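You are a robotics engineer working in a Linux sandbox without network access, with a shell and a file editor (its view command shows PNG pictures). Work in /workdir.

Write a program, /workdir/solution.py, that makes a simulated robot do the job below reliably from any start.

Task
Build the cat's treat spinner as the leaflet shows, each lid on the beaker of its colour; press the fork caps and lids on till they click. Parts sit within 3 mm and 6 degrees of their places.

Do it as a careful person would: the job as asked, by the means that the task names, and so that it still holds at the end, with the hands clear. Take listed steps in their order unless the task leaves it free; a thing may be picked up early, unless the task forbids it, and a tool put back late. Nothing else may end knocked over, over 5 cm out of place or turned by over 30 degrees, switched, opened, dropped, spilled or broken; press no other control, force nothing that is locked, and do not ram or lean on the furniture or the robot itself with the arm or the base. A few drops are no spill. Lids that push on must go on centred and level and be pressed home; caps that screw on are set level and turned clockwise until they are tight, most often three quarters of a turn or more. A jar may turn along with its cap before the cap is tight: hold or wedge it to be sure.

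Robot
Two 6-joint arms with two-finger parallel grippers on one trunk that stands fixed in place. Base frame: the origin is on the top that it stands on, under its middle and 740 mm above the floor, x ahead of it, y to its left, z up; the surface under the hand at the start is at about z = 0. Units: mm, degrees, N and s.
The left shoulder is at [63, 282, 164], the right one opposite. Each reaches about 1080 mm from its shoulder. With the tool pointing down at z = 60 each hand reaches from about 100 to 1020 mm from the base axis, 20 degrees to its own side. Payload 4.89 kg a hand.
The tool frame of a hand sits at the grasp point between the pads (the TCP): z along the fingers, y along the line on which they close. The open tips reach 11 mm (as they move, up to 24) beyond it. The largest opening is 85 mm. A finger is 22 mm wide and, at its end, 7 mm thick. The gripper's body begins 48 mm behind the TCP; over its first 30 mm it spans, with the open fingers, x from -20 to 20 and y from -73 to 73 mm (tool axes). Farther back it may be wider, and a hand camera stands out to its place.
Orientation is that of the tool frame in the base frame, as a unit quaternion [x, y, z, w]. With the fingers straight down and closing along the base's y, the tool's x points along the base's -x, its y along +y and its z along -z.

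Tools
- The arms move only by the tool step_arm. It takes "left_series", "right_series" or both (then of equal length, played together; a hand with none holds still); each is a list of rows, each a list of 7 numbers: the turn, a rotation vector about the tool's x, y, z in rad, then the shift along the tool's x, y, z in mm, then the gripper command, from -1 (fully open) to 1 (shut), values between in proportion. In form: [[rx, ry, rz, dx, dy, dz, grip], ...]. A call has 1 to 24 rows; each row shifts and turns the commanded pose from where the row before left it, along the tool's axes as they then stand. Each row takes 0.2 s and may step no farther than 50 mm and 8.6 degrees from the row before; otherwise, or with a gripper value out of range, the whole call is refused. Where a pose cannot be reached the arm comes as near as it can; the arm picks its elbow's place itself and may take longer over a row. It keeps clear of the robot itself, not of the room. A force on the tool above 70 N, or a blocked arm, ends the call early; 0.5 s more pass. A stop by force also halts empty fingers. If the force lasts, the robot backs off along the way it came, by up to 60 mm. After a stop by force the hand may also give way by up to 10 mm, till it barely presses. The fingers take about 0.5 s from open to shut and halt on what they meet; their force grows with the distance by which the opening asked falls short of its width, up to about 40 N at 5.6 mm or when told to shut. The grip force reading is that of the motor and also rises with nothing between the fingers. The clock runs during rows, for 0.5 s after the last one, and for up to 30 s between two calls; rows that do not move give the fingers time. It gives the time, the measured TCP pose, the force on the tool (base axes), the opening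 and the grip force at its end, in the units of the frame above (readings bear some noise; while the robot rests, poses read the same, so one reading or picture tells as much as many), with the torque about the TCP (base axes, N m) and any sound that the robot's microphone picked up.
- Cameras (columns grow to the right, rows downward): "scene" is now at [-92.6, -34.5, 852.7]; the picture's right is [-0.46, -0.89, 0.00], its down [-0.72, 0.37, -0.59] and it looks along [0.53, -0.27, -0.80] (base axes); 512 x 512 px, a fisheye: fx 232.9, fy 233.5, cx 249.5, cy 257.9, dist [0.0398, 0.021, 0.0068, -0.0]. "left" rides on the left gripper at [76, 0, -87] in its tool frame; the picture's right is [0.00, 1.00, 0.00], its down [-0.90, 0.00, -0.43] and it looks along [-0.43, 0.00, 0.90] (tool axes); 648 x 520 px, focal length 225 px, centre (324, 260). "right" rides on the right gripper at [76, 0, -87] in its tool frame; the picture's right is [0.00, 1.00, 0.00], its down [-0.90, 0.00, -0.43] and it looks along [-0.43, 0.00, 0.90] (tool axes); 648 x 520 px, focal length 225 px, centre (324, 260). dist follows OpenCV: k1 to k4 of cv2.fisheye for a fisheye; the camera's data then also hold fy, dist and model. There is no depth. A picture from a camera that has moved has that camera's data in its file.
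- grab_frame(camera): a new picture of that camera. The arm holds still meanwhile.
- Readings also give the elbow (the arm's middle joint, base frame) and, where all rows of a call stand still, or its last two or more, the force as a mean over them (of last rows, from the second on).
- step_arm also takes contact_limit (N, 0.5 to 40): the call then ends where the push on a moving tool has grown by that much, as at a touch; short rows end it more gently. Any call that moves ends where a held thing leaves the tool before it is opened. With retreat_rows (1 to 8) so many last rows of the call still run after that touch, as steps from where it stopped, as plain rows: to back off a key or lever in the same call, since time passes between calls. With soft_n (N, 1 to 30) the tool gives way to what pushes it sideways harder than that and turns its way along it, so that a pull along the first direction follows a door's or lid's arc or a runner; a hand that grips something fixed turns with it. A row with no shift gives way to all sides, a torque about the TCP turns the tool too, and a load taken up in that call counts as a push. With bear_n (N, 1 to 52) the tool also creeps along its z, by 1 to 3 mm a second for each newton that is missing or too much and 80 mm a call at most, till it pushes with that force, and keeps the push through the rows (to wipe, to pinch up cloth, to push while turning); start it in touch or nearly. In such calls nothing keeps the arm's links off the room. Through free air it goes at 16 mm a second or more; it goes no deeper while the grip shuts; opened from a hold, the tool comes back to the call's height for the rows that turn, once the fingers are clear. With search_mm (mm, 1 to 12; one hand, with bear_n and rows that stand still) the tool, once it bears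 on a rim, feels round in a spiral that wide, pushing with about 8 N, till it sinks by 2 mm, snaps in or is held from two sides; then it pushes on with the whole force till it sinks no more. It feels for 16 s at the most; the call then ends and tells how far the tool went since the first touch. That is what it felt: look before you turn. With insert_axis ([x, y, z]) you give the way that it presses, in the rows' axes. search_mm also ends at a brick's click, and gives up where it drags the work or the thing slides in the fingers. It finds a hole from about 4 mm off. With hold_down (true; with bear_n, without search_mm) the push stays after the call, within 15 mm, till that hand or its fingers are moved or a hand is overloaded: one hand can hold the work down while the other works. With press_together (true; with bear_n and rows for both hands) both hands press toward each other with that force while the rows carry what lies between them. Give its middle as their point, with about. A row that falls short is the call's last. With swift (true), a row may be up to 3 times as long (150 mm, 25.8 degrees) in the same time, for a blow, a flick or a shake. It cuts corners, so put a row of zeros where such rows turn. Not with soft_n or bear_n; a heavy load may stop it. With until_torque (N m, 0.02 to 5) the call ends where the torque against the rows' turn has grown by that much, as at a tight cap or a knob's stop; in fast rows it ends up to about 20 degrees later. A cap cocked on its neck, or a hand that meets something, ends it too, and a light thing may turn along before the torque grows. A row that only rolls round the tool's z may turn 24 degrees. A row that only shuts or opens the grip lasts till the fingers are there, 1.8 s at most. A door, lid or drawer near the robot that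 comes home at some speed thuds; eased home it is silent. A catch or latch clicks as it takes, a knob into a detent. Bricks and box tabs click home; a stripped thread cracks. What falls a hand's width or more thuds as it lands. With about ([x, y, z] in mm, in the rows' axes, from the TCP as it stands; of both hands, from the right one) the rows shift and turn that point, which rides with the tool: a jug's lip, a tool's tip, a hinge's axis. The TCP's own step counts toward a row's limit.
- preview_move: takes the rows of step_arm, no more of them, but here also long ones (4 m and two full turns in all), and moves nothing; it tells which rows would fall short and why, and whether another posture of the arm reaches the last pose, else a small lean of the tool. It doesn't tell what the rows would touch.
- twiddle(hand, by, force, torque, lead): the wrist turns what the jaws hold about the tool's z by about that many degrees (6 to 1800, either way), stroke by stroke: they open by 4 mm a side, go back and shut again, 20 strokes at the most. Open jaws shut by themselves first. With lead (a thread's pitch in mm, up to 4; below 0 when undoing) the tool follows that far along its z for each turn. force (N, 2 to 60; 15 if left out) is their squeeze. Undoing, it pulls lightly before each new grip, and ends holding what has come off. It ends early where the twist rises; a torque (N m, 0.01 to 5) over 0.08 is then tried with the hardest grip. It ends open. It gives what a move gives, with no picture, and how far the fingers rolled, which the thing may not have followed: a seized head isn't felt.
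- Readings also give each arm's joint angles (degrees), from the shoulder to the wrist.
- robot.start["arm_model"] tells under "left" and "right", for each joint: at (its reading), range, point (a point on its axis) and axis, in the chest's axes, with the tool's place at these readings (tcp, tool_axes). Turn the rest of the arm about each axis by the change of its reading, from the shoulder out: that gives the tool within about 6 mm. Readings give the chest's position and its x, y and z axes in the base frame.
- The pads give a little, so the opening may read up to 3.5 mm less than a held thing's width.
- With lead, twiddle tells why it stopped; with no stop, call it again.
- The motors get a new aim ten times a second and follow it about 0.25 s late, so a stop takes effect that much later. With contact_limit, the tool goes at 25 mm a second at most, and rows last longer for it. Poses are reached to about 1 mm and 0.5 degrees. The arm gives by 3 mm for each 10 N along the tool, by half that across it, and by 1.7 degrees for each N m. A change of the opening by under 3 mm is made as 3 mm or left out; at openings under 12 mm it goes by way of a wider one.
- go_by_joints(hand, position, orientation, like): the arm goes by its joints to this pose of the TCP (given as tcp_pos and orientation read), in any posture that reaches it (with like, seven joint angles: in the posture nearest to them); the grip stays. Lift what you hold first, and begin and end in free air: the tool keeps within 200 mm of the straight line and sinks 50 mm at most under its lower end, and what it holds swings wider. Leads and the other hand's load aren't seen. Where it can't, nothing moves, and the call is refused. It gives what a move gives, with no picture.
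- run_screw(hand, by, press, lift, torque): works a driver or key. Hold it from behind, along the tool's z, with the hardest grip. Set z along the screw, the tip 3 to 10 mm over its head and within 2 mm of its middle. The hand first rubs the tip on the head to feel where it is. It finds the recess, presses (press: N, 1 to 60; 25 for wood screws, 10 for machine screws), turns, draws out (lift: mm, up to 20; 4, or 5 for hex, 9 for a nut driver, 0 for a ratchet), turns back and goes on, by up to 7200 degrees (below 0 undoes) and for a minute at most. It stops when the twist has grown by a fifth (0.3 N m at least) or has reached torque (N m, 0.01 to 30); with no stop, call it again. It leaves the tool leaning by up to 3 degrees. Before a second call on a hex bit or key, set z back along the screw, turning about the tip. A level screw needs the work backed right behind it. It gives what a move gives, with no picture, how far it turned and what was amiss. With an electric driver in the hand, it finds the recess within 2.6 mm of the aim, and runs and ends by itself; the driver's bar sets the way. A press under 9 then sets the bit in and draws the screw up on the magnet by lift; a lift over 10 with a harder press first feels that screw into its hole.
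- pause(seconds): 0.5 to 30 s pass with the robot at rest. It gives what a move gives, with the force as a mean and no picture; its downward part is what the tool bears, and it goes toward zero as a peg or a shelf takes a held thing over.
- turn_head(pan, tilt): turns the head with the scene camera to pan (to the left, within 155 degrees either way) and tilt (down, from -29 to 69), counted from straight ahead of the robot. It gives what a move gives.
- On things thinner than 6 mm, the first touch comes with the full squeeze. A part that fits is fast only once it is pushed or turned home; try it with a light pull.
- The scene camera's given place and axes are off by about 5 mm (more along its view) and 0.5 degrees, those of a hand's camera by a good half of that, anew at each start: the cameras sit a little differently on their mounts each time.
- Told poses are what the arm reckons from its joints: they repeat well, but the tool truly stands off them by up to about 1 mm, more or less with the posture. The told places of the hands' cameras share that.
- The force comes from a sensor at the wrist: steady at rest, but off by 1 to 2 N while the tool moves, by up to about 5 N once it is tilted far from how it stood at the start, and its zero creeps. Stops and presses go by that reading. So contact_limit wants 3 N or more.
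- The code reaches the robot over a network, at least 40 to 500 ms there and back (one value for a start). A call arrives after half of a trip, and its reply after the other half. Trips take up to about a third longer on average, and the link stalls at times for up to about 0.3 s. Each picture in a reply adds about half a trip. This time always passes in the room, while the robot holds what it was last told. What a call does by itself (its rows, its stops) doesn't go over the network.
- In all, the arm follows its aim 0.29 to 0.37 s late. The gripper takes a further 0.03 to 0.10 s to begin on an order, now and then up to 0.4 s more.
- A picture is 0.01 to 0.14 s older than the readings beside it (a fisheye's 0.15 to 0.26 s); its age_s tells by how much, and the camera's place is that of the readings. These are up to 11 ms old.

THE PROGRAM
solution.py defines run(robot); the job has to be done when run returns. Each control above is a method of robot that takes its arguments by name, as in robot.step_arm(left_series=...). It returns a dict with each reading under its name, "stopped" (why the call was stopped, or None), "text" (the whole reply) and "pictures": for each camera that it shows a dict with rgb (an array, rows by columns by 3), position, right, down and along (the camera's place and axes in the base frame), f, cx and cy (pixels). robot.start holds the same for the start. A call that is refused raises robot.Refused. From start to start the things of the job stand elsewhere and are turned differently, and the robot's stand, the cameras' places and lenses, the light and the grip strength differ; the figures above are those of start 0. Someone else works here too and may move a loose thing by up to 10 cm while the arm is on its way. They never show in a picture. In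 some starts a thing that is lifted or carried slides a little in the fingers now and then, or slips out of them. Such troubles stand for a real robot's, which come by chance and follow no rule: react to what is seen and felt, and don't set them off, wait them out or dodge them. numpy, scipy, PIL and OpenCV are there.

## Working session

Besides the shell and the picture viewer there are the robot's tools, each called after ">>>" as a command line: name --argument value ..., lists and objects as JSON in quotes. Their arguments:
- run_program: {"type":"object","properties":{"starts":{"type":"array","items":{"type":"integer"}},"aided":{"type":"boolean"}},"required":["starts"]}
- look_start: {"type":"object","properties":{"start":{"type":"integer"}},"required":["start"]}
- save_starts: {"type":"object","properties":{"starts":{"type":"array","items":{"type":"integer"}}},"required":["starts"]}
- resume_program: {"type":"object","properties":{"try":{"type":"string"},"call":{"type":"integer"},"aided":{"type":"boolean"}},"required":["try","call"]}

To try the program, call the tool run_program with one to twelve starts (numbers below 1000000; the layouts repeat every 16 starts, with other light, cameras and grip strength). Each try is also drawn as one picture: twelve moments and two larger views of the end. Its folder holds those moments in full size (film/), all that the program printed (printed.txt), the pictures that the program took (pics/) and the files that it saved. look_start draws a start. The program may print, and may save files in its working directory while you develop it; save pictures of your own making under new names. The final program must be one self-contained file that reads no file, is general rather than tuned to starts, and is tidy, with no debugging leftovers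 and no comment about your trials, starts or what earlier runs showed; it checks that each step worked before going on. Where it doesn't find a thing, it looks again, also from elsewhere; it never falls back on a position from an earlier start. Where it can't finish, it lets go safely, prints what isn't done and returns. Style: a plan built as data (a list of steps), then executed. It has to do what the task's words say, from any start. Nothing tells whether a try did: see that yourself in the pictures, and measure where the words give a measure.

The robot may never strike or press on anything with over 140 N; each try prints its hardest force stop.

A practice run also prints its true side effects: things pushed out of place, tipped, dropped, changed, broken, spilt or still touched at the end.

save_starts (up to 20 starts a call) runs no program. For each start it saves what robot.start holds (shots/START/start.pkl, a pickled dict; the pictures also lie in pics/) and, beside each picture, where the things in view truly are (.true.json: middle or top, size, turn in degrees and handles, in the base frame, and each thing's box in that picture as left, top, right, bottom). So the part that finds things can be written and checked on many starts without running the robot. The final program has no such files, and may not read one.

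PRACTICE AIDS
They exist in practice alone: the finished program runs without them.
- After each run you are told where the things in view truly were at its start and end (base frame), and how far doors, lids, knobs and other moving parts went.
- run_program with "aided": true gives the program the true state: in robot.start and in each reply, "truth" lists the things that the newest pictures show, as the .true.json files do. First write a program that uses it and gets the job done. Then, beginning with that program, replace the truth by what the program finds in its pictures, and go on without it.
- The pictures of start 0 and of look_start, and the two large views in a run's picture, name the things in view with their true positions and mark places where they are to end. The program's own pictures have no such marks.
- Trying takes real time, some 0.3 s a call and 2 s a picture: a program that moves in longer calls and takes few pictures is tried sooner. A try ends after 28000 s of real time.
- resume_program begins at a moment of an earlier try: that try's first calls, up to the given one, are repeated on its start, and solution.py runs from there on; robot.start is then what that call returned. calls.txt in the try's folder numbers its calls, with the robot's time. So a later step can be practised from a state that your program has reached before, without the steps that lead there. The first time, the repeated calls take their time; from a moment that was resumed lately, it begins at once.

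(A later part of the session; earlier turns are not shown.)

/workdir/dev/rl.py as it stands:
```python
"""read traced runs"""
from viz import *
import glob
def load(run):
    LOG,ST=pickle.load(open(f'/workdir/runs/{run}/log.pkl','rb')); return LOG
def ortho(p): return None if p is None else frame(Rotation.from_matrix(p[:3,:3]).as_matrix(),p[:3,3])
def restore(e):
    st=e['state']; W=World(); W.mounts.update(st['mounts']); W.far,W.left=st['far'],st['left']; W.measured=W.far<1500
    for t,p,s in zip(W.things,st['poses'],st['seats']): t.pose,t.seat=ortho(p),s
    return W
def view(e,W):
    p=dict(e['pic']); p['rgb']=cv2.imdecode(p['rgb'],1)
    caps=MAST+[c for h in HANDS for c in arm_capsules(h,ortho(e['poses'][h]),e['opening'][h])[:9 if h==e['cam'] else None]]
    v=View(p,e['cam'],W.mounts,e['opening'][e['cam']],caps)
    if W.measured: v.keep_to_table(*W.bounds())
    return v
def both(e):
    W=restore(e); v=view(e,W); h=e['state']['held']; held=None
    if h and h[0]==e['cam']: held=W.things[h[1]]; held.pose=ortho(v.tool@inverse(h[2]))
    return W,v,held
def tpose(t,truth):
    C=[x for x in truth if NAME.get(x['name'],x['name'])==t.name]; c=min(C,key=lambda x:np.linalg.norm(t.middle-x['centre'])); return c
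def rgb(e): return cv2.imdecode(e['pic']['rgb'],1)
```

```bash
cd /workdir/dev && cat smoke.py | head -60; cat t_plan.py | head -60
```

```text
"""replay logged pictures through look/fit_load/track to catch crashes"""
from rl import *
import lib
L=load(sys.argv[1] if len(sys.argv)>1 else '020_start0')
class R: pass
for e in L[14::5]:
    W,v,held=both(e); B=Builder.__new__(Builder); B.world=W; h=e['state']['held']
    if held:
        B.held=Move(0,h[0],held,h[2],h[3],None,None); B.fit_load(v,None); B.fit_load(v,held.pose)
    W.missed([v]); W.track([v],W.base)
print('smoke ok')
"""offline: whole Builder logic with a kinematic fake rig and perfect sight. args: layouts; env MESS=seed scatters/tips things"""
from viz import *
import json,glob,os,lib
def layout(s):
    f=f'dev/world{s}.pkl'; W=World()
    if os.path.exists(f):
        D=pickle.load(open(f,'rb')); W.far,W.left=D[:2]
        for t,p in zip(W.things,D[2]): t.pose=p
    else:
        T={(x['name'],*x['centre']):x for c in ('scene','left','right') for x in json.load(open(f'shots/{s}/pics/000_{c}.true.json'))['things']}
        W.far,W.left=780,640
        for t in from_truth(T.values()): [x for x in W.things if x.name==t.name and x.pose is None][0].pose=t.pose
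    if s==1:
        for t,p in zip(W.things,pickle.load(open('/tmp/w1.pkl','rb'))[0]): t.pose=p
    W.things=[t for t in W.things if t.pose is not None]; W.measured=True
    return W
class FakeRig:
    def __init__(s): s.asked={h:park_pose(h,PARKS[0]) for h in HANDS}; s.opening={h:85. for h in HANDS}; s.clicks=0; s.reply={'stopped':None}; s.rows=0; s.w=0
    def pose(s,h): return s.asked[h]
    def width(s,h): return s.w
    def follow(s,h,way,pace=48,**k):
        s.rows+=len(Rig._paced([s.asked[h]]+list(way),pace))+3; p=way[-1]; s.asked[h]=frame(Rotation.from_matrix(p[:3,:3]).as_matrix(),p[:3,3]); return True
    def grip(s,h,o): s.opening[h]=o; return s.w
    def reachable(s,h,p): return True
class Sim(Builder):
    def __init__(s,W):
        s.rig=FakeRig(); s.world=W; s.planner=Planner(W,s.rig); s.held=None; s.out=[]; s.was={}
        W.track=W.sits=lambda *a:True; W.missed=lambda *a:[]
        def lose(t): s.was[t]=t.pose; World.lose(W,t)
        def search(*a):
            for t in W.lost(): t.pose=s.was[t]
        W.lose,W.search=lose,search
    def look(s,h,resting=None): return None
    def aim(s,v,step,spin): return s.world.base.pose@step.seat@spin
    def lower(s,goal,d,f): s.feel(s.held.hand,[goal@s.held.grasp]); s.rig.clicks=1; return 0
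    def take(s,m):
        s.rig.w=m.width; tool=m.thing.pose@m.grasp
        s.out.append('%s%s%s'%(m.hand[0],int(angle_between(tool[:3,2],-UP)+.5) or '','R' if m.goal is not None else '')); Builder.take(s,m)
    def travel(s,h,g):
        t0=time.time(); Builder.travel(s,h,g)
        if time.time()-t0>2.5: s.out.append('(%.0fs)'%(time.time()-t0))
def mess(W,seed):
    rng=np.random.default_rng(seed); parts=[t for t in W.things if t.kind not in('base','leaflet')]
    for t in rng.choice(parts,6,replace=False):
        for _ in range(50):
            a=rng.uniform(0,6.3); xy=t.middle[:2]+rng.uniform(30,100)*np.array([np.cos(a),np.sin(a)])
            rest=t.shape.rests[rng.integers(len(t.shape.rests))] if rng.random()<.5 and t.kind in os.environ.get('TIP','upright beaker cap') else np.eye(4)
            p=t.shape.resting(turn('z',rng.uniform(0,360))@rest,*xy); pts=apply(p,t.shape.outline())
            if min(block_distance(pts,b).min() for b in W.blocks(t))>8 and min(np.linalg.norm((pts-SHOULDER*MIRROR[h])[:,:2],axis=1).min() for h in HANDS)>95 and np.linalg.norm(pts[:,:2],axis=1).min()>80 and xy[0]>W.far-830 and free_gap(pts)>0:
                t.pose=p; break
def free_gap(pts): return min(np.linalg.norm(pts-skeleton(h,np.zeros((1,6)))[1]['housing'][1][0],axis=1).min()-60 for h in HANDS)
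if __name__=='__main__':
  for s in map(int,sys.argv[1:]):
    W=layout(s)
    if 'MESS' in os.environ: mess(W,int(os.environ['MESS'])*100+s)
    B=Sim(W); t0=time.time(); lib.print=lambda *a:B.out.append('['+a[0].split(': ')[-1][:60]+']')
    try:
        for st in in_order(PLAN,W.base.pose):
            if not any(t.name==st.part for t in W.loose()): B.out.append('MISSING'); continue
            B.out.append('| '+st.part[0]+st.part.split()[-1][:1]); B.build_in(st)
```

```bash
cd /workdir && timeout 500 python3 dev/t_plan.py 3 15 2>&1 | tail -5; cp solution.py dev/final_b.py
```

```text
3 5s rows 1386 | tt l | uu l | uu l | uu l30 | uu l15 | rb l | yb r | bb r | cc r | cc r | cc r | cc l | rl r | yl r | bl l15
15 30s rows 1855 | tt r | uu r | uu r | uu r | uu l15 (6s) | bb lR (6s) r | rb r | yb r15R r15R (3s) r | cc r | cc r | cc r | cc l45 | bl r | rl r30 | yl r
```

>>> run_program --starts '[178,183]'

```text
start 178: the program ran to its end; ended at 614 s after 453 calls; force stops 0; side effects: none; picture: runs/043_start178/film.png
truly, at the start (base frame, mm): spinner base middle [334.0, -48.0, 14.0], turned -94.0 degrees; treat trough middle [396.0, 245.0, 11.0], turned -96.0 degrees; upright middle [508.0, 350.0, 57.0], turned 119.0 degrees; upright middle [144.0, 215.0, 57.0], turned 26.0 degrees; upright middle [489.0, 67.0, 57.0], turned 11.0 degrees; upright middle [496.0, 136.0, 57.0], turned 145.0 degrees; red beaker middle [436.0, -426.0, 40.0], turned -179.0 degrees; blue beaker middle [478.0, -547.0, 40.0], turned -156.0 degrees; fork cap middle [226.0, 278.0, 9.0], turned 31.0 degrees; fork cap middle [141.0, -64.0, 9.0], turned -172.0 degrees; fork cap middle [515.0, 467.0, 9.0], turned -131.0 degrees; red lid middle [87.0, -201.0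, 8.0], turned 53.0 degrees; yellow lid middle [320.0, -377.0, 8.0], turned 130.0 degrees; blue lid middle [387.0, -273.0, 8.0], turned 25.0 degrees; leaflet middle [647.0, -32.0, 133.0], turned -88.0 degrees
truly, at the end (base frame, mm): spinner base middle [334.0, -48.0, 14.0], turned -94.0 degrees; treat trough middle [288.0, -44.0, 31.0], turned -94.0 degrees; upright middle [356.0, -178.0, 66.0], turned 86.0 degrees; upright middle [362.0, -93.0, 66.0], turned -94.0 degrees; upright middle [373.0, 79.0, 66.0], turned 86.0 degrees; upright middle [367.0, -7.0, 66.0], turned -94.0 degrees; red beaker middle [371.0, 36.0, 91.0], turned -94.0 degrees; yellow beaker middle [364.0, -51.0, 91.0], turned -94.0 degrees; blue beaker middle [359.0, -136.0, 91.0], turned -94.0 degrees; fork cap middle [362.0, -93.0, 125.0], turned -94.0 degrees; fork cap middle [373.0, 79.0, 125.0], turned -94.0 degrees; fork cap middle [367.0, -7.0, 125.0], turned 86.0 degrees; fork cap middle [356.0, -178.0, 125.0], turned -94.0 degrees; red lid middle [371.0, 36.0, 131.0], turned 30.0 degrees; yellow lid middle [364.0, -51.0, 131.0], turned 98.0 degrees; blue lid middle [359.0, -135.0, 131.0], turned -26.0 degrees
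cap: the cap stopped +5 mm from the height of its seat

start 183: the program ran to its end; ended at 702 s after 404 calls; force stops 0; side effects: none; picture: runs/043_start183/film.png
truly, at the start (base frame, mm): spinner base middle [230.0, -121.0, 14.0], turned 84.0 degrees; treat trough middle [404.0, 191.0, 11.0], turned -97.0 degrees; upright middle [289.0, 139.0, 57.0], turned -10.0 degrees; upright middle [270.0, 339.0, 57.0], turned 170.0 degrees; upright middle [255.0, 287.0, 57.0], turned -83.0 degrees; upright middle [314.0, 410.0, 57.0], turned -36.0 degrees; red beaker middle [396.0, -231.0, 40.0], turned -56.0 degrees; yellow beaker middle [389.0, -368.0, 40.0], turned 82.0 degrees; blue beaker middle [429.0, -491.0, 40.0], turned -105.0 degrees; fork cap middle [202.0, 142.0, 9.0], turned -68.0 degrees; fork cap middle [518.0, 270.0, 9.0], turned 142.0 degrees; fork cap middle [405.0, 41.0, 9.0], turned -48.0 degrees; fork cap middle [48.0, 238.0, 9.0], turned 8.0 degrees; red lid middle [428.0, -121.0, 8.0], turned -23.0 degrees; yellow lid middle [340.0, -512.0, 8.0], turned 5.0 degrees; blue lid middle [201.0, -394.0, 8.0], turned -147.0 degrees
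truly, at the end (base frame, mm): spinner base middle [230.0, -121.0, 14.0], turned 84.0 degrees; treat trough middle [276.0, -126.0, 31.0], turned -96.0 degrees; upright middle [205.0, -75.0, 66.0], turned 84.0 degrees; upright middle [187.0, -246.0, 66.0], turned -96.0 degrees; upright middle [196.0, -161.0, 66.0], turned -96.0 degrees; upright middle [214.0, 10.0, 66.0], turned -96.0 degrees; red beaker middle [192.0, -203.0, 91.0], turned 84.0 degrees; yellow beaker middle [201.0, -118.0, 91.0], turned 84.0 degrees; blue beaker middle [210.0, -33.0, 91.0], turned -96.0 degrees; fork cap middle [205.0, -75.0, 125.0], turned -96.0 degrees; fork cap middle [196.0, -161.0, 125.0], turned 84.0 degrees; fork cap middle [214.0, 10.0, 125.0], turned 84.0 degrees; fork cap middle [187.0, -246.0, 125.0], turned -97.0 degrees; red lid middle [192.0, -203.0, 131.0], turned 42.0 degrees; yellow lid middle [201.0, -118.0, 131.0], turned 26.0 degrees; blue lid middle [210.0, -33.0, 131.0], turned -81.0 degrees
cap: the right arm has no way to [ 13. 234. 154.]
```

```bash
cd /workdir && md5sum solution.py dev/final_b.py && ls runs | tail -4
```

```text
2fa043bdad3e317f8f434339d6a3208c  solution.py
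2fa043bdad3e317f8f434339d6a3208c  dev/final_b.py
042_start189
042_start191
043_start178
043_start183
```

>>> run_program --starts '[192,193,194,195,196,197,198,207]'

```text
start 192: the program ran to its end; ended at 786 s after 487 calls; force stops 0; side effects: none; picture: runs/044_start192/film.png
truly, at the start (base frame, mm): spinner base middle [291.0, -66.0, 14.0], turned -89.0 degrees; treat trough middle [119.0, 198.0, 11.0], turned -25.0 degrees; upright middle [418.0, 67.0, 57.0], turned 41.0 degrees; upright middle [138.0, 38.0, 57.0], turned 168.0 degrees; upright middle [288.0, 281.0, 57.0], turned -159.0 degrees; upright middle [412.0, 353.0, 57.0], turned -90.0 degrees; red beaker middle [479.0, -146.0, 40.0], turned -104.0 degrees; yellow beaker middle [410.0, -460.0, 40.0], turned -51.0 degrees; blue beaker middle [345.0, -327.0, 40.0], turned -115.0 degrees; fork cap middle [448.0, 203.0, 9.0], turned -128.0 degrees; fork cap middle [354.0, 194.0, 9.0], turned 160.0 degrees; fork cap middle [645.0, 190.0, 9.0], turned -85.0 degrees; fork cap middle [313.0, 334.0, 9.0], turned 164.0 degrees; red lid middle [440.0, -269.0, 8.0], turned 72.0 degrees; blue lid middle [219.0, -389.0, 8.0], turned -44.0 degrees; leaflet middle [644.0, -100.0, 133.0], turned -90.0 degrees
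truly, at the end (base frame, mm): spinner base middle [291.0, -66.0, 14.0], turned -89.0 degrees; treat trough middle [246.0, -68.0, 31.0], turned -89.0 degrees; upright middle [320.0, -23.0, 66.0], turned 91.0 degrees; upright middle [324.0, -195.0, 66.0], turned -89.0 degrees; upright middle [318.0, 64.0, 66.0], turned 91.0 degrees; upright middle [322.0, -109.0, 66.0], turned -89.0 degrees; red beaker middle [319.0, 20.0, 91.0], turned -89.0 degrees; yellow beaker middle [322.0, -66.0, 91.0], turned 92.0 degrees; blue beaker middle [324.0, -152.0, 91.0], turned -89.0 degrees; fork cap middle [318.0, 64.0, 125.0], turned -89.0 degrees; fork cap middle [320.0, -23.0, 125.0], turned -88.0 degrees; fork cap middle [324.0, -195.0, 126.0], turned -89.0 degrees; fork cap middle [322.0, -109.0, 125.0], turned 91.0 degrees; red lid middle [319.0, 20.0, 131.0], turned 40.0 degrees; yellow lid middle [322.0, -66.0, 131.0], turned 127.0 degrees; blue lid middle [324.0, -152.0, 132.0], turned -11.0 degrees
upright: the upright is not in the fingers
yellow beaker: the yellow beaker is not in the fingers

start 193: the program ran to its end; ended at 677 s after 428 calls; force stops 0; side effects: none; picture: runs/044_start193/film.png
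truly, at the start (base frame, mm): spinner base middle [302.0, -45.0, 14.0], turned -92.0 degrees; treat trough middle [280.0, 287.0, 11.0], turned -90.0 degrees; upright middle [412.0, 195.0, 57.0], turned -175.0 degrees; upright middle [147.0, 185.0, 15.0], turned -151.0 degrees; upright middle [212.0, 233.0, 21.0], turned 180.0 degrees; upright middle [463.0, -7.0, 57.0], turned 34.0 degrees; red beaker middle [429.0, -278.0, 40.0], turned -3.0 degrees; yellow beaker middle [455.0, -150.0, 40.0], turned -69.0 degrees; blue beaker middle [324.0, -391.0, 40.0], turned 166.0 degrees; fork cap middle [125.0, 27.0, 9.0], turned -94.0 degrees; fork cap middle [406.0, 392.0, 9.0], turned -69.0 degrees; fork cap middle [376.0, 274.0, 9.0], turned -119.0 degrees; fork cap middle [503.0, 58.0, 9.0], turned 8.0 degrees; red lid middle [334.0, -305.0, 8.0], turned 163.0 degrees; yellow lid middle [87.0, -184.0, 8.0], turned -18.0 degrees; blue lid middle [453.0, -374.0, 8.0], turned -133.0 degrees
truly, at the end (base frame, mm): spinner base middle [302.0, -45.0, 14.0], turned -92.0 degrees; treat trough middle [256.0, -43.0, 31.0], turned -92.0 degrees; upright middle [334.0, -2.0, 66.0], turned -92.0 degrees; upright middle [329.0, -174.0, 66.0], turned -92.0 degrees; upright middle [331.0, -89.0, 66.0], turned 88.0 degrees; upright middle [336.0, 84.0, 66.0], turned 88.0 degrees; red beaker middle [335.0, 41.0, 91.0], turned 89.0 degrees; yellow beaker middle [333.0, -47.0, 91.0], turned 88.0 degrees; blue beaker middle [331.0, -132.0, 91.0], turned -92.0 degrees; fork cap middle [334.0, -2.0, 125.0], turned -92.0 degrees; fork cap middle [329.0, -174.0, 125.0], turned -92.0 degrees; fork cap middle [336.0, 84.0, 126.0], turned -92.0 degrees; fork cap middle [331.0, -89.0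, 125.0], turned 89.0 degrees; red lid middle [335.0, 41.0, 131.0], turned -105.0 degrees; yellow lid middle [333.0, -47.0, 131.0], turned -33.0 degrees; blue lid middle [331.0, -132.0, 131.0], turned -168.0 degrees

start 194: the program ran to its end; ended at 601 s after 433 calls; force stops 0; side effects: none; picture: runs/044_start194/film.png
truly, at the start (base frame, mm): spinner base middle [334.0, -48.0, 14.0], turned -94.0 degrees; treat trough middle [396.0, 245.0, 11.0], turned -96.0 degrees; upright middle [508.0, 350.0, 57.0], turned 119.0 degrees; upright middle [144.0, 215.0, 57.0], turned 26.0 degrees; upright middle [489.0, 67.0, 57.0], turned 11.0 degrees; upright middle [496.0, 136.0, 57.0], turned 145.0 degrees; red beaker middle [436.0, -426.0, 40.0], turned -179.0 degrees; blue beaker middle [478.0, -547.0, 40.0], turned -156.0 degrees; fork cap middle [226.0, 278.0, 9.0], turned 31.0 degrees; fork cap middle [141.0, -64.0, 9.0], turned -172.0 degrees; fork cap middle [515.0, 467.0, 9.0], turned -131.0 degrees; fork cap middle [229.0, 438.0, 9.0], turned -134.0 degrees; red lid middle [87.0, -201.0, 8.0], turned 53.0 degrees; yellow lid middle [320.0, -377.0, 8.0], turned 130.0 degrees; blue lid middle [387.0, -273.0, 8.0], turned 25.0 degrees; leaflet middle [647.0, -32.0, 133.0], turned -88.0 degrees
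truly, at the end (base frame, mm): spinner base middle [334.0, -48.0, 14.0], turned -94.0 degrees; treat trough middle [288.0, -45.0, 31.0], turned -94.0 degrees; upright middle [356.0, -178.0, 66.0], turned 86.0 degrees; upright middle [362.0, -92.0, 66.0], turned -94.0 degrees; upright middle [373.0, 79.0, 66.0], turned 86.0 degrees; upright middle [367.0, -7.0, 66.0], turned -94.0 degrees; red beaker middle [370.0, 35.0, 91.0], turned -93.0 degrees; yellow beaker middle [365.0, -49.0, 91.0], turned -95.0 degrees; blue beaker middle [359.0, -134.0, 91.0], turned -94.0 degrees; fork cap middle [362.0, -92.0, 125.0], turned 86.0 degrees; fork cap middle [373.0, 79.0, 125.0], turned -93.0 degrees; fork cap middle [367.0, -7.0, 125.0], turned 86.0 degrees; fork cap middle [356.0, -178.0, 125.0], turned -94.0 degrees; red lid middle [370.0, 35.0, 131.0], turned 28.0 degrees; yellow lid middle [365.0, -49.0, 131.0], turned -119.0 degrees; blue lid middle [359.0, -134.0, 131.0], turned 112.0 degrees
cap: things are not as they were round the cap

start 195: the program ran to its end; ended at 551 s after 399 calls; force stops 0; side effects: none; picture: runs/044_start195/film.png
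truly, at the start (base frame, mm): spinner base middle [310.0, -45.0, 14.0], turned -178.0 degrees; treat trough middle [416.0, 145.0, 11.0], turned 179.0 degrees; upright middle [283.0, 285.0, 57.0], turned 20.0 degrees; upright middle [513.0, 422.0, 57.0], turned 79.0 degrees; upright middle [201.0, 320.0, 57.0], turned -175.0 degrees; red beaker middle [346.0, -272.0, 40.0], turned -68.0 degrees; yellow beaker middle [494.0, -490.0, 40.0], turned -37.0 degrees; blue beaker middle [156.0, -227.0, 40.0], turned -43.0 degrees; fork cap middle [275.0, 173.0, 9.0], turned 163.0 degrees; fork cap middle [464.0, 346.0, 9.0], turned 66.0 degrees; fork cap middle [403.0, 247.0, 9.0], turned -172.0 degrees; fork cap middle [455.0, 458.0, 9.0], turned 67.0 degrees; red lid middle [393.0, -574.0, 8.0], turned -98.0 degrees; yellow lid middle [250.0, -231.0, 8.0], turned 7.0 degrees; blue lid middle [231.0, -445.0, 8.0], turned 53.0 degrees; leaflet middle [636.0, -98.0, 133.0], turned -92.0 degrees
truly, at the end (base frame, mm): spinner base middle [310.0, -45.0, 14.0], turned -178.0 degrees; treat trough middle [309.0, 0.0, 31.0], turned -178.0 degrees; upright middle [440.0, -72.0, 66.0], turned 1.0 degrees; upright middle [354.0, -74.0, 66.0], turned 2.0 degrees; upright middle [268.0, -76.0, 66.0], turned -178.0 degrees; upright middle [181.0, -79.0, 66.0], turned -178.0 degrees; red beaker middle [397.0, -73.0, 91.0], turned 1.0 degrees; yellow beaker middle [311.0, -75.0, 91.0], turned 2.0 degrees; blue beaker middle [226.0, -78.0, 91.0], turned 2.0 degrees; fork cap middle [440.0, -72.0, 125.0], turned -179.0 degrees; fork cap middle [354.0, -74.0, 125.0], turned 1.0 degrees; fork cap middle [268.0, -76.0, 125.0], turned -179.0 degrees; fork cap middle [181.0, -79.0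, 125.0], turned 1.0 degrees; red lid middle [397.0, -73.0, 131.0], turned -52.0 degrees; yellow lid middle [311.0, -75.0, 131.0], turned -10.0 degrees; blue lid middle [226.0, -78.0, 131.0], turned 25.0 degrees

start 196: the program ran to its end; ended at 655 s after 426 calls; force stops 0; side effects: none; picture: runs/044_start196/film.png
truly, at the start (base frame, mm): spinner base middle [332.0, 33.0, 14.0], turned 91.0 degrees; treat trough middle [80.0, 205.0, 11.0], turned -167.0 degrees; upright middle [306.0, 240.0, 57.0], turned 55.0 degrees; upright middle [397.0, 270.0, 57.0], turned -167.0 degrees; upright middle [482.0, 467.0, 57.0], turned -91.0 degrees; upright middle [463.0, 237.0, 57.0], turned -56.0 degrees; red beaker middle [615.0, -186.0, 40.0], turned 8.0 degrees; yellow beaker middle [344.0, -300.0, 40.0], turned -138.0 degrees; blue beaker middle [206.0, -504.0, 40.0], turned -100.0 degrees; fork cap middle [170.0, 36.0, 9.0], turned 69.0 degrees; fork cap middle [324.0, 409.0, 9.0], turned -170.0 degrees; fork cap middle [406.0, 395.0, 9.0], turned -6.0 degrees; red lid middle [202.0, -359.0, 8.0], turned -172.0 degrees; yellow lid middle [139.0, -84.0, 8.0], turned 96.0 degrees; blue lid middle [360.0, -443.0, 8.0], turned 112.0 degrees; leaflet middle [637.0, 155.0, 133.0], turned -85.0 degrees
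truly, at the end (base frame, mm): spinner base middle [332.0, 33.0, 14.0], turned 91.0 degrees; treat trough middle [379.0, 34.0, 31.0], turned -89.0 degrees; upright middle [302.0, 75.0, 66.0], turned 91.0 degrees; upright middle [304.0, -97.0, 66.0], turned -89.0 degrees; upright middle [301.0, 161.0, 66.0], turned 91.0 degrees; upright middle [303.0, -11.0, 66.0], turned -88.0 degrees; red beaker middle [304.0, -54.0, 91.0], turned -89.0 degrees; yellow beaker middle [302.0, 32.0, 91.0], turned -90.0 degrees; blue beaker middle [302.0, 118.0, 91.0], turned -89.0 degrees; fork cap middle [302.0, 75.0, 125.0], turned 91.0 degrees; fork cap middle [301.0, 161.0, 125.0], turned 91.0 degrees; fork cap middle [304.0, -97.0, 125.0], turned 91.0 degrees; fork cap middle [303.0, -11.0, 125.0], turned -89.0 degrees; red lid middle [304.0, -54.0, 131.0], turned -128.0 degrees; yellow lid middle [302.0, 32.0, 131.0], turned 65.0 degrees; blue lid middle [302.0, 118.0, 131.0], turned -124.0 degrees

start 197: the program ran to its end; ended at 805 s after 415 calls; force stops 0; side effects: none; picture: runs/044_start197/film.png
truly, at the start (base frame, mm): spinner base middle [301.0, 41.0, 14.0], turned -89.0 degrees; treat trough middle [536.0, 387.0, 11.0], turned -20.0 degrees; upright middle [249.0, 247.0, 57.0], turned 65.0 degrees; upright middle [509.0, 259.0, 57.0], turned 51.0 degrees; upright middle [177.0, 280.0, 57.0], turned -47.0 degrees; upright middle [297.0, 563.0, 57.0], turned 125.0 degrees; red beaker middle [407.0, -303.0, 40.0], turned 163.0 degrees; yellow beaker middle [454.0, -92.0, 40.0], turned -81.0 degrees; blue beaker middle [354.0, -481.0, 40.0], turned -132.0 degrees; fork cap middle [137.0, 103.0, 9.0], turned -47.0 degrees; fork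 cap middle [478.0, 205.0, 9.0], turned 143.0 degrees; fork cap middle [413.0, 480.0, 9.0], turned 99.0 degrees; red lid middle [265.0, -236.0, 8.0], turned 162.0 degrees; yellow lid middle [125.0, -255.0, 8.0], turned 92.0 degrees; blue lid middle [542.0, -379.0, 8.0], turned 177.0 degrees; leaflet middle [624.0, -27.0, 133.0], turned -89.0 degrees
truly, at the end (base frame, mm): spinner base middle [301.0, 41.0, 14.0], turned -89.0 degrees; treat trough middle [255.0, 40.0, 31.0], turned -89.0 degrees; upright middle [330.0, 85.0, 66.0], turned -89.0 degrees; upright middle [329.0, 171.0, 66.0], turned -89.0 degrees; upright middle [332.0, -1.0, 66.0], turned -89.0 degrees; upright middle [333.0, -87.0, 66.0], turned -89.0 degrees; red beaker middle [330.0, 128.0, 91.0], turned -89.0 degrees; yellow beaker middle [332.0, 41.0, 91.0], turned -89.0 degrees; blue beaker middle [333.0, -43.0, 91.0], turned -90.0 degrees; fork cap middle [329.0, 171.0, 125.0], turned -89.0 degrees; fork cap middle [333.0, -87.0, 125.0], turned -89.0 degrees; fork cap middle [330.0, 85.0, 125.0], turned 90.0 degrees; fork cap middle [332.0, -1.0, 125.0], turned -89.0 degrees; red lid middle [330.0, 128.0, 131.0], turned 138.0 degrees; yellow lid middle [332.0, 41.0, 131.0], turned 134.0 degrees; blue lid middle [333.0, -43.0, 131.0], turned -78.0 degrees
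red beaker: things are not as they were round the red beaker

start 198: the program ran to its end; ended at 921 s after 604 calls; force stops 0; side effects: none; picture: runs/044_start198/film.png
truly, at the start (base frame, mm): spinner base middle [253.0, -45.0, 14.0], turned -91.0 degrees; treat trough middle [333.0, 275.0, 11.0], turned -87.0 degrees; upright middle [558.0, 343.0, 57.0], turned 41.0 degrees; upright middle [482.0, 7.0, 57.0], turned 77.0 degrees; upright middle [417.0, 194.0, 57.0], turned -1.0 degrees; upright middle [202.0, 335.0, 57.0], turned -76.0 degrees; red beaker middle [476.0, -79.0, 40.0], turned 114.0 degrees; yellow beaker middle [356.0, -297.0, 40.0], turned 127.0 degrees; blue beaker middle [485.0, -243.0, 40.0], turned 145.0 degrees; fork cap middle [425.0, 377.0, 9.0], turned 37.0 degrees; fork cap middle [242.0, 500.0, 9.0], turned 135.0 degrees; fork cap middle [63.0, 69.0, 9.0], turned 117.0 degrees; yellow lid middle [187.0, -289.0, 8.0], turned 1.0 degrees; blue lid middle [384.0, -481.0, 8.0], turned -129.0 degrees; leaflet middle [646.0, -32.0, 133.0], turned -90.0 degrees
truly, at the end (base frame, mm): spinner base middle [255.0, -46.0, 14.0], turned -91.0 degrees; treat trough middle [208.0, -45.0, 31.0], turned -91.0 degrees; upright middle [284.0, -90.0, 66.0], turned -91.0 degrees; upright middle [286.0, 83.0, 66.0], turned 89.0 degrees; upright middle [285.0, -4.0, 66.0], turned 89.0 degrees; upright middle [284.0, -175.0, 66.0], turned 89.0 degrees; red beaker middle [286.0, 38.0, 91.0], turned 89.0 degrees; yellow beaker middle [285.0, -48.0, 91.0], turned 90.0 degrees; blue beaker middle [285.0, -132.0, 91.0], turned 89.0 degrees; fork cap middle [286.0, 83.0, 125.0], turned -91.0 degrees; fork cap middle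 [285.0, -4.0, 125.0], turned 90.0 degrees; fork cap middle [284.0, -175.0, 125.0], turned -91.0 degrees; fork cap middle [284.0, -90.0, 125.0], turned -90.0 degrees; red lid middle [286.0, 38.0, 131.0], turned 74.0 degrees; yellow lid middle [285.0, -48.0, 131.0], turned -4.0 degrees; blue lid middle [285.0, -132.0, 131.0], turned 3.0 degrees
cap: the right arm has no way to [ 43. 107.  94.]
cap: the cap is not in the fingers
red lid: the red lid is not in the fingers
red lid: the red lid is not in the fingers
red lid: the red lid stopped +8 mm from the height of its seat
red lid: the red lid stopped +8 mm from the height of its seat
red lid: the red lid stopped +8 mm from the height of its seat

start 207: the program ran to its end; ended at 619 s after 463 calls; force stops 0; side effects: none; picture: runs/044_start207/film.png
truly, at the start (base frame, mm): spinner base middle [65.0, -155.0, 14.0], turned 178.0 degrees; treat trough middle [372.0, 310.0, 11.0], turned -149.0 degrees; upright middle [311.0, -171.0, 57.0], turned 63.0 degrees; upright middle [429.0, 95.0, 57.0], turned 177.0 degrees; upright middle [344.0, 177.0, 57.0], turned 158.0 degrees; upright middle [162.0, 207.0, 57.0], turned 75.0 degrees; red beaker middle [337.0, -457.0, 40.0], turned -9.0 degrees; yellow beaker middle [167.0, -318.0, 40.0], turned -19.0 degrees; blue beaker middle [160.0, -663.0, 40.0], turned 110.0 degrees; fork cap middle [36.0, 173.0, 9.0], turned -6.0 degrees; fork cap middle [127.0, 15.0, 9.0], turned -111.0 degrees; fork cap middle [309.0, -111.0, 9.0], turned -79.0 degrees; fork cap middle [344.0, -55.0, 9.0], turned 21.0 degrees; yellow lid middle [269.0, -553.0, 8.0], turned 41.0 degrees; blue lid middle [12.0, -668.0, 8.0], turned 114.0 degrees; leaflet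 middle [504.0, -255.0, 133.0], turned -90.0 degrees
truly, at the end (base frame, mm): spinner base middle [65.0, -155.0, 14.0], turned 178.0 degrees; treat trough middle [66.0, -110.0, 31.0], turned 178.0 degrees; upright middle [-66.0, -180.0, 66.0], turned 177.0 degrees; upright middle [192.0, -190.0, 66.0], turned 178.0 degrees; upright middle [21.0, -183.0, 66.0], turned 177.0 degrees; upright middle [107.0, -187.0, 66.0], turned 178.0 degrees; red beaker middle [149.0, -188.0, 91.0], turned -2.0 degrees; yellow beaker middle [63.0, -185.0, 91.0], turned -2.0 degrees; blue beaker middle [-23.0, -181.0, 91.0], turned 177.0 degrees; fork cap middle [107.0, -187.0, 125.0], turned -2.0 degrees; fork cap middle [-66.0, -180.0, 125.0], turned 177.0 degrees; fork cap middle [21.0, -183.0, 125.0], turned 176.0 degrees; fork cap middle [192.0, -190.0, 125.0], turned -2.0 degrees; red lid middle [149.0, -188.0, 131.0], turned 66.0 degrees; yellow lid middle [63.0, -185.0, 131.0], turned 107.0 degrees; blue lid middle [-23.0, -181.0, 131.0], turned -122.0 degrees
```

View /workdir/runs/044_start198/film.png

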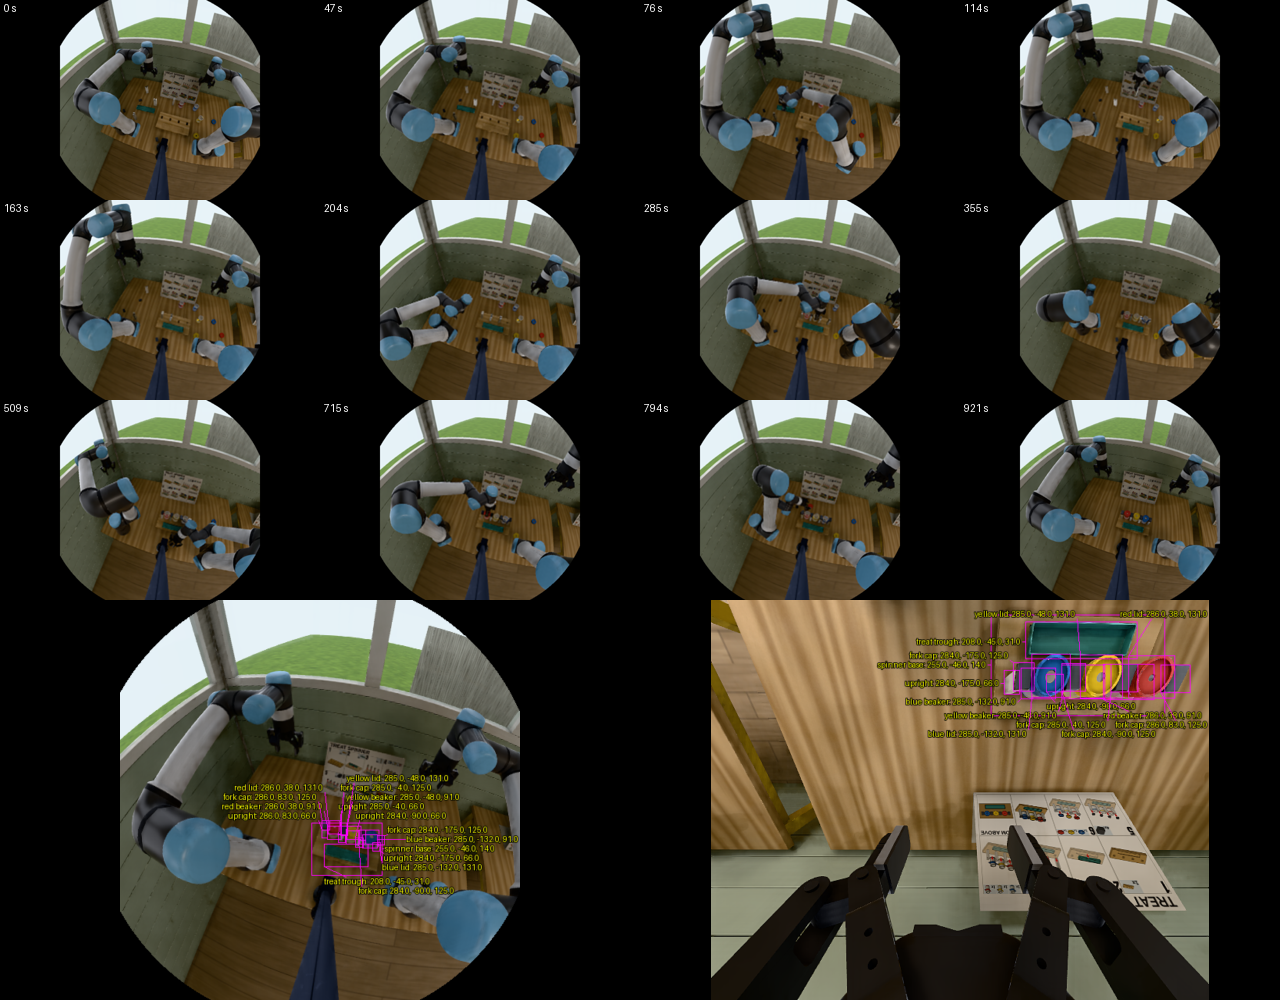

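View /workdir/runs/044_start192/film.png

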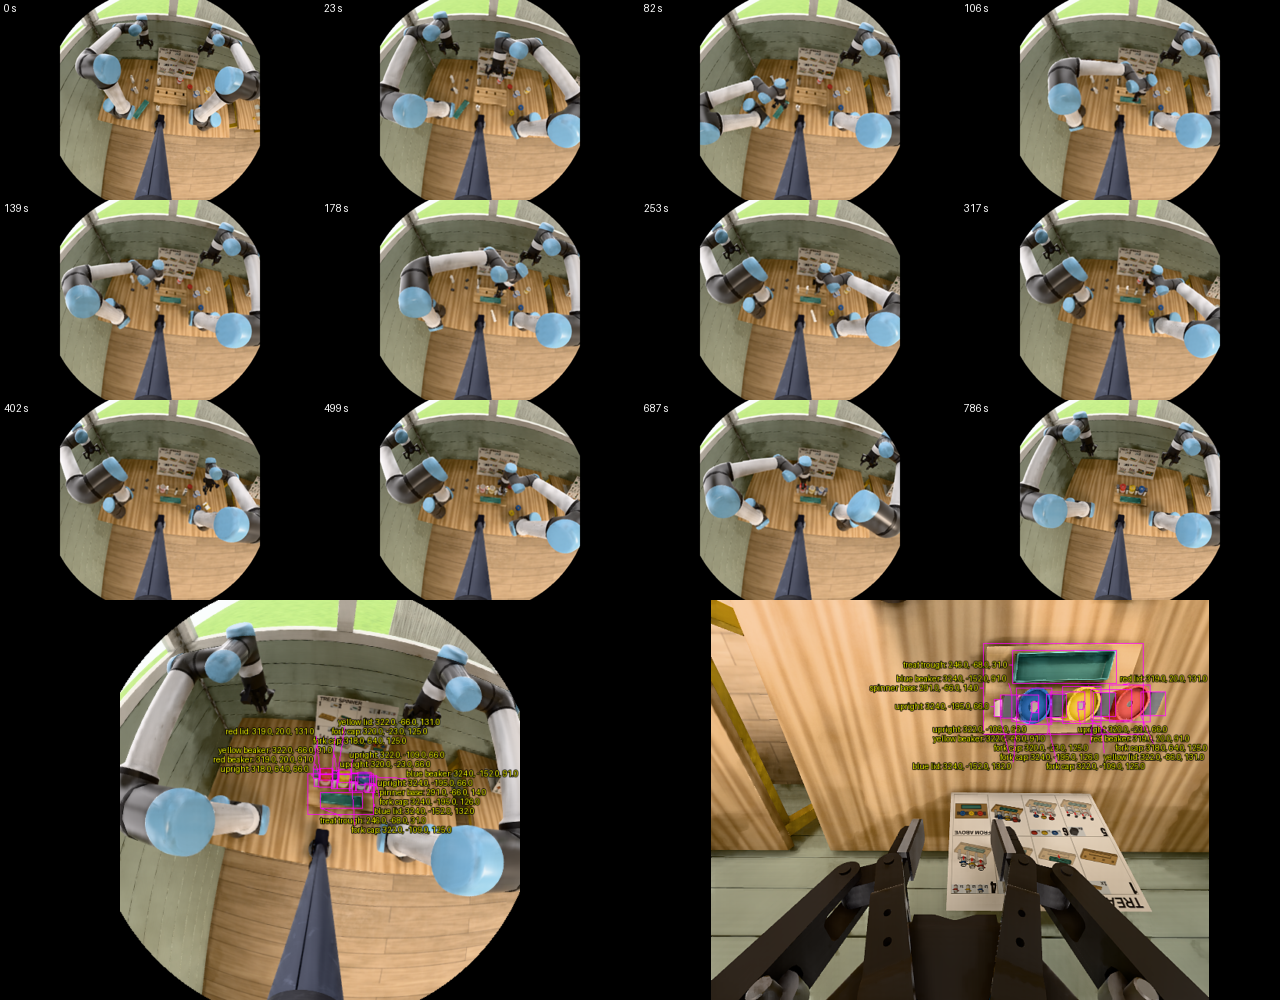

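```bash
cd /workdir
head -5 runs/044_start192/calls.txt; for r in runs/044_*; do echo $r $(grep -ci -E 'snap|click' $r/calls.txt) $(grep -ci thud $r/calls.txt); done; ls runs/044_start198 runs/044_start198/film
```

```text
1 1.3 s step_arm
2 2.6 s step_arm
3 4.8 s step_arm
4 6.5 s step_arm
5 6.9 s grab_frame
runs/044_start192 0 0
runs/044_start193 0 0
runs/044_start194 0 0
runs/044_start195 0 0
runs/044_start196 0 0
runs/044_start197 0 0
runs/044_start198 0 0
runs/044_start207 0 0
runs/044_start198:
calls.txt
film
film.png
pics
printed.txt
solution.py

runs/044_start198/film:
00_0s.png
01_47s.png
02_76s.png
03_114s.png
04_163s.png
05_204s.png
06_285s.png
07_355s.png
08_509s.png
09_715s.png
10_794s.png
11_921s.png
```

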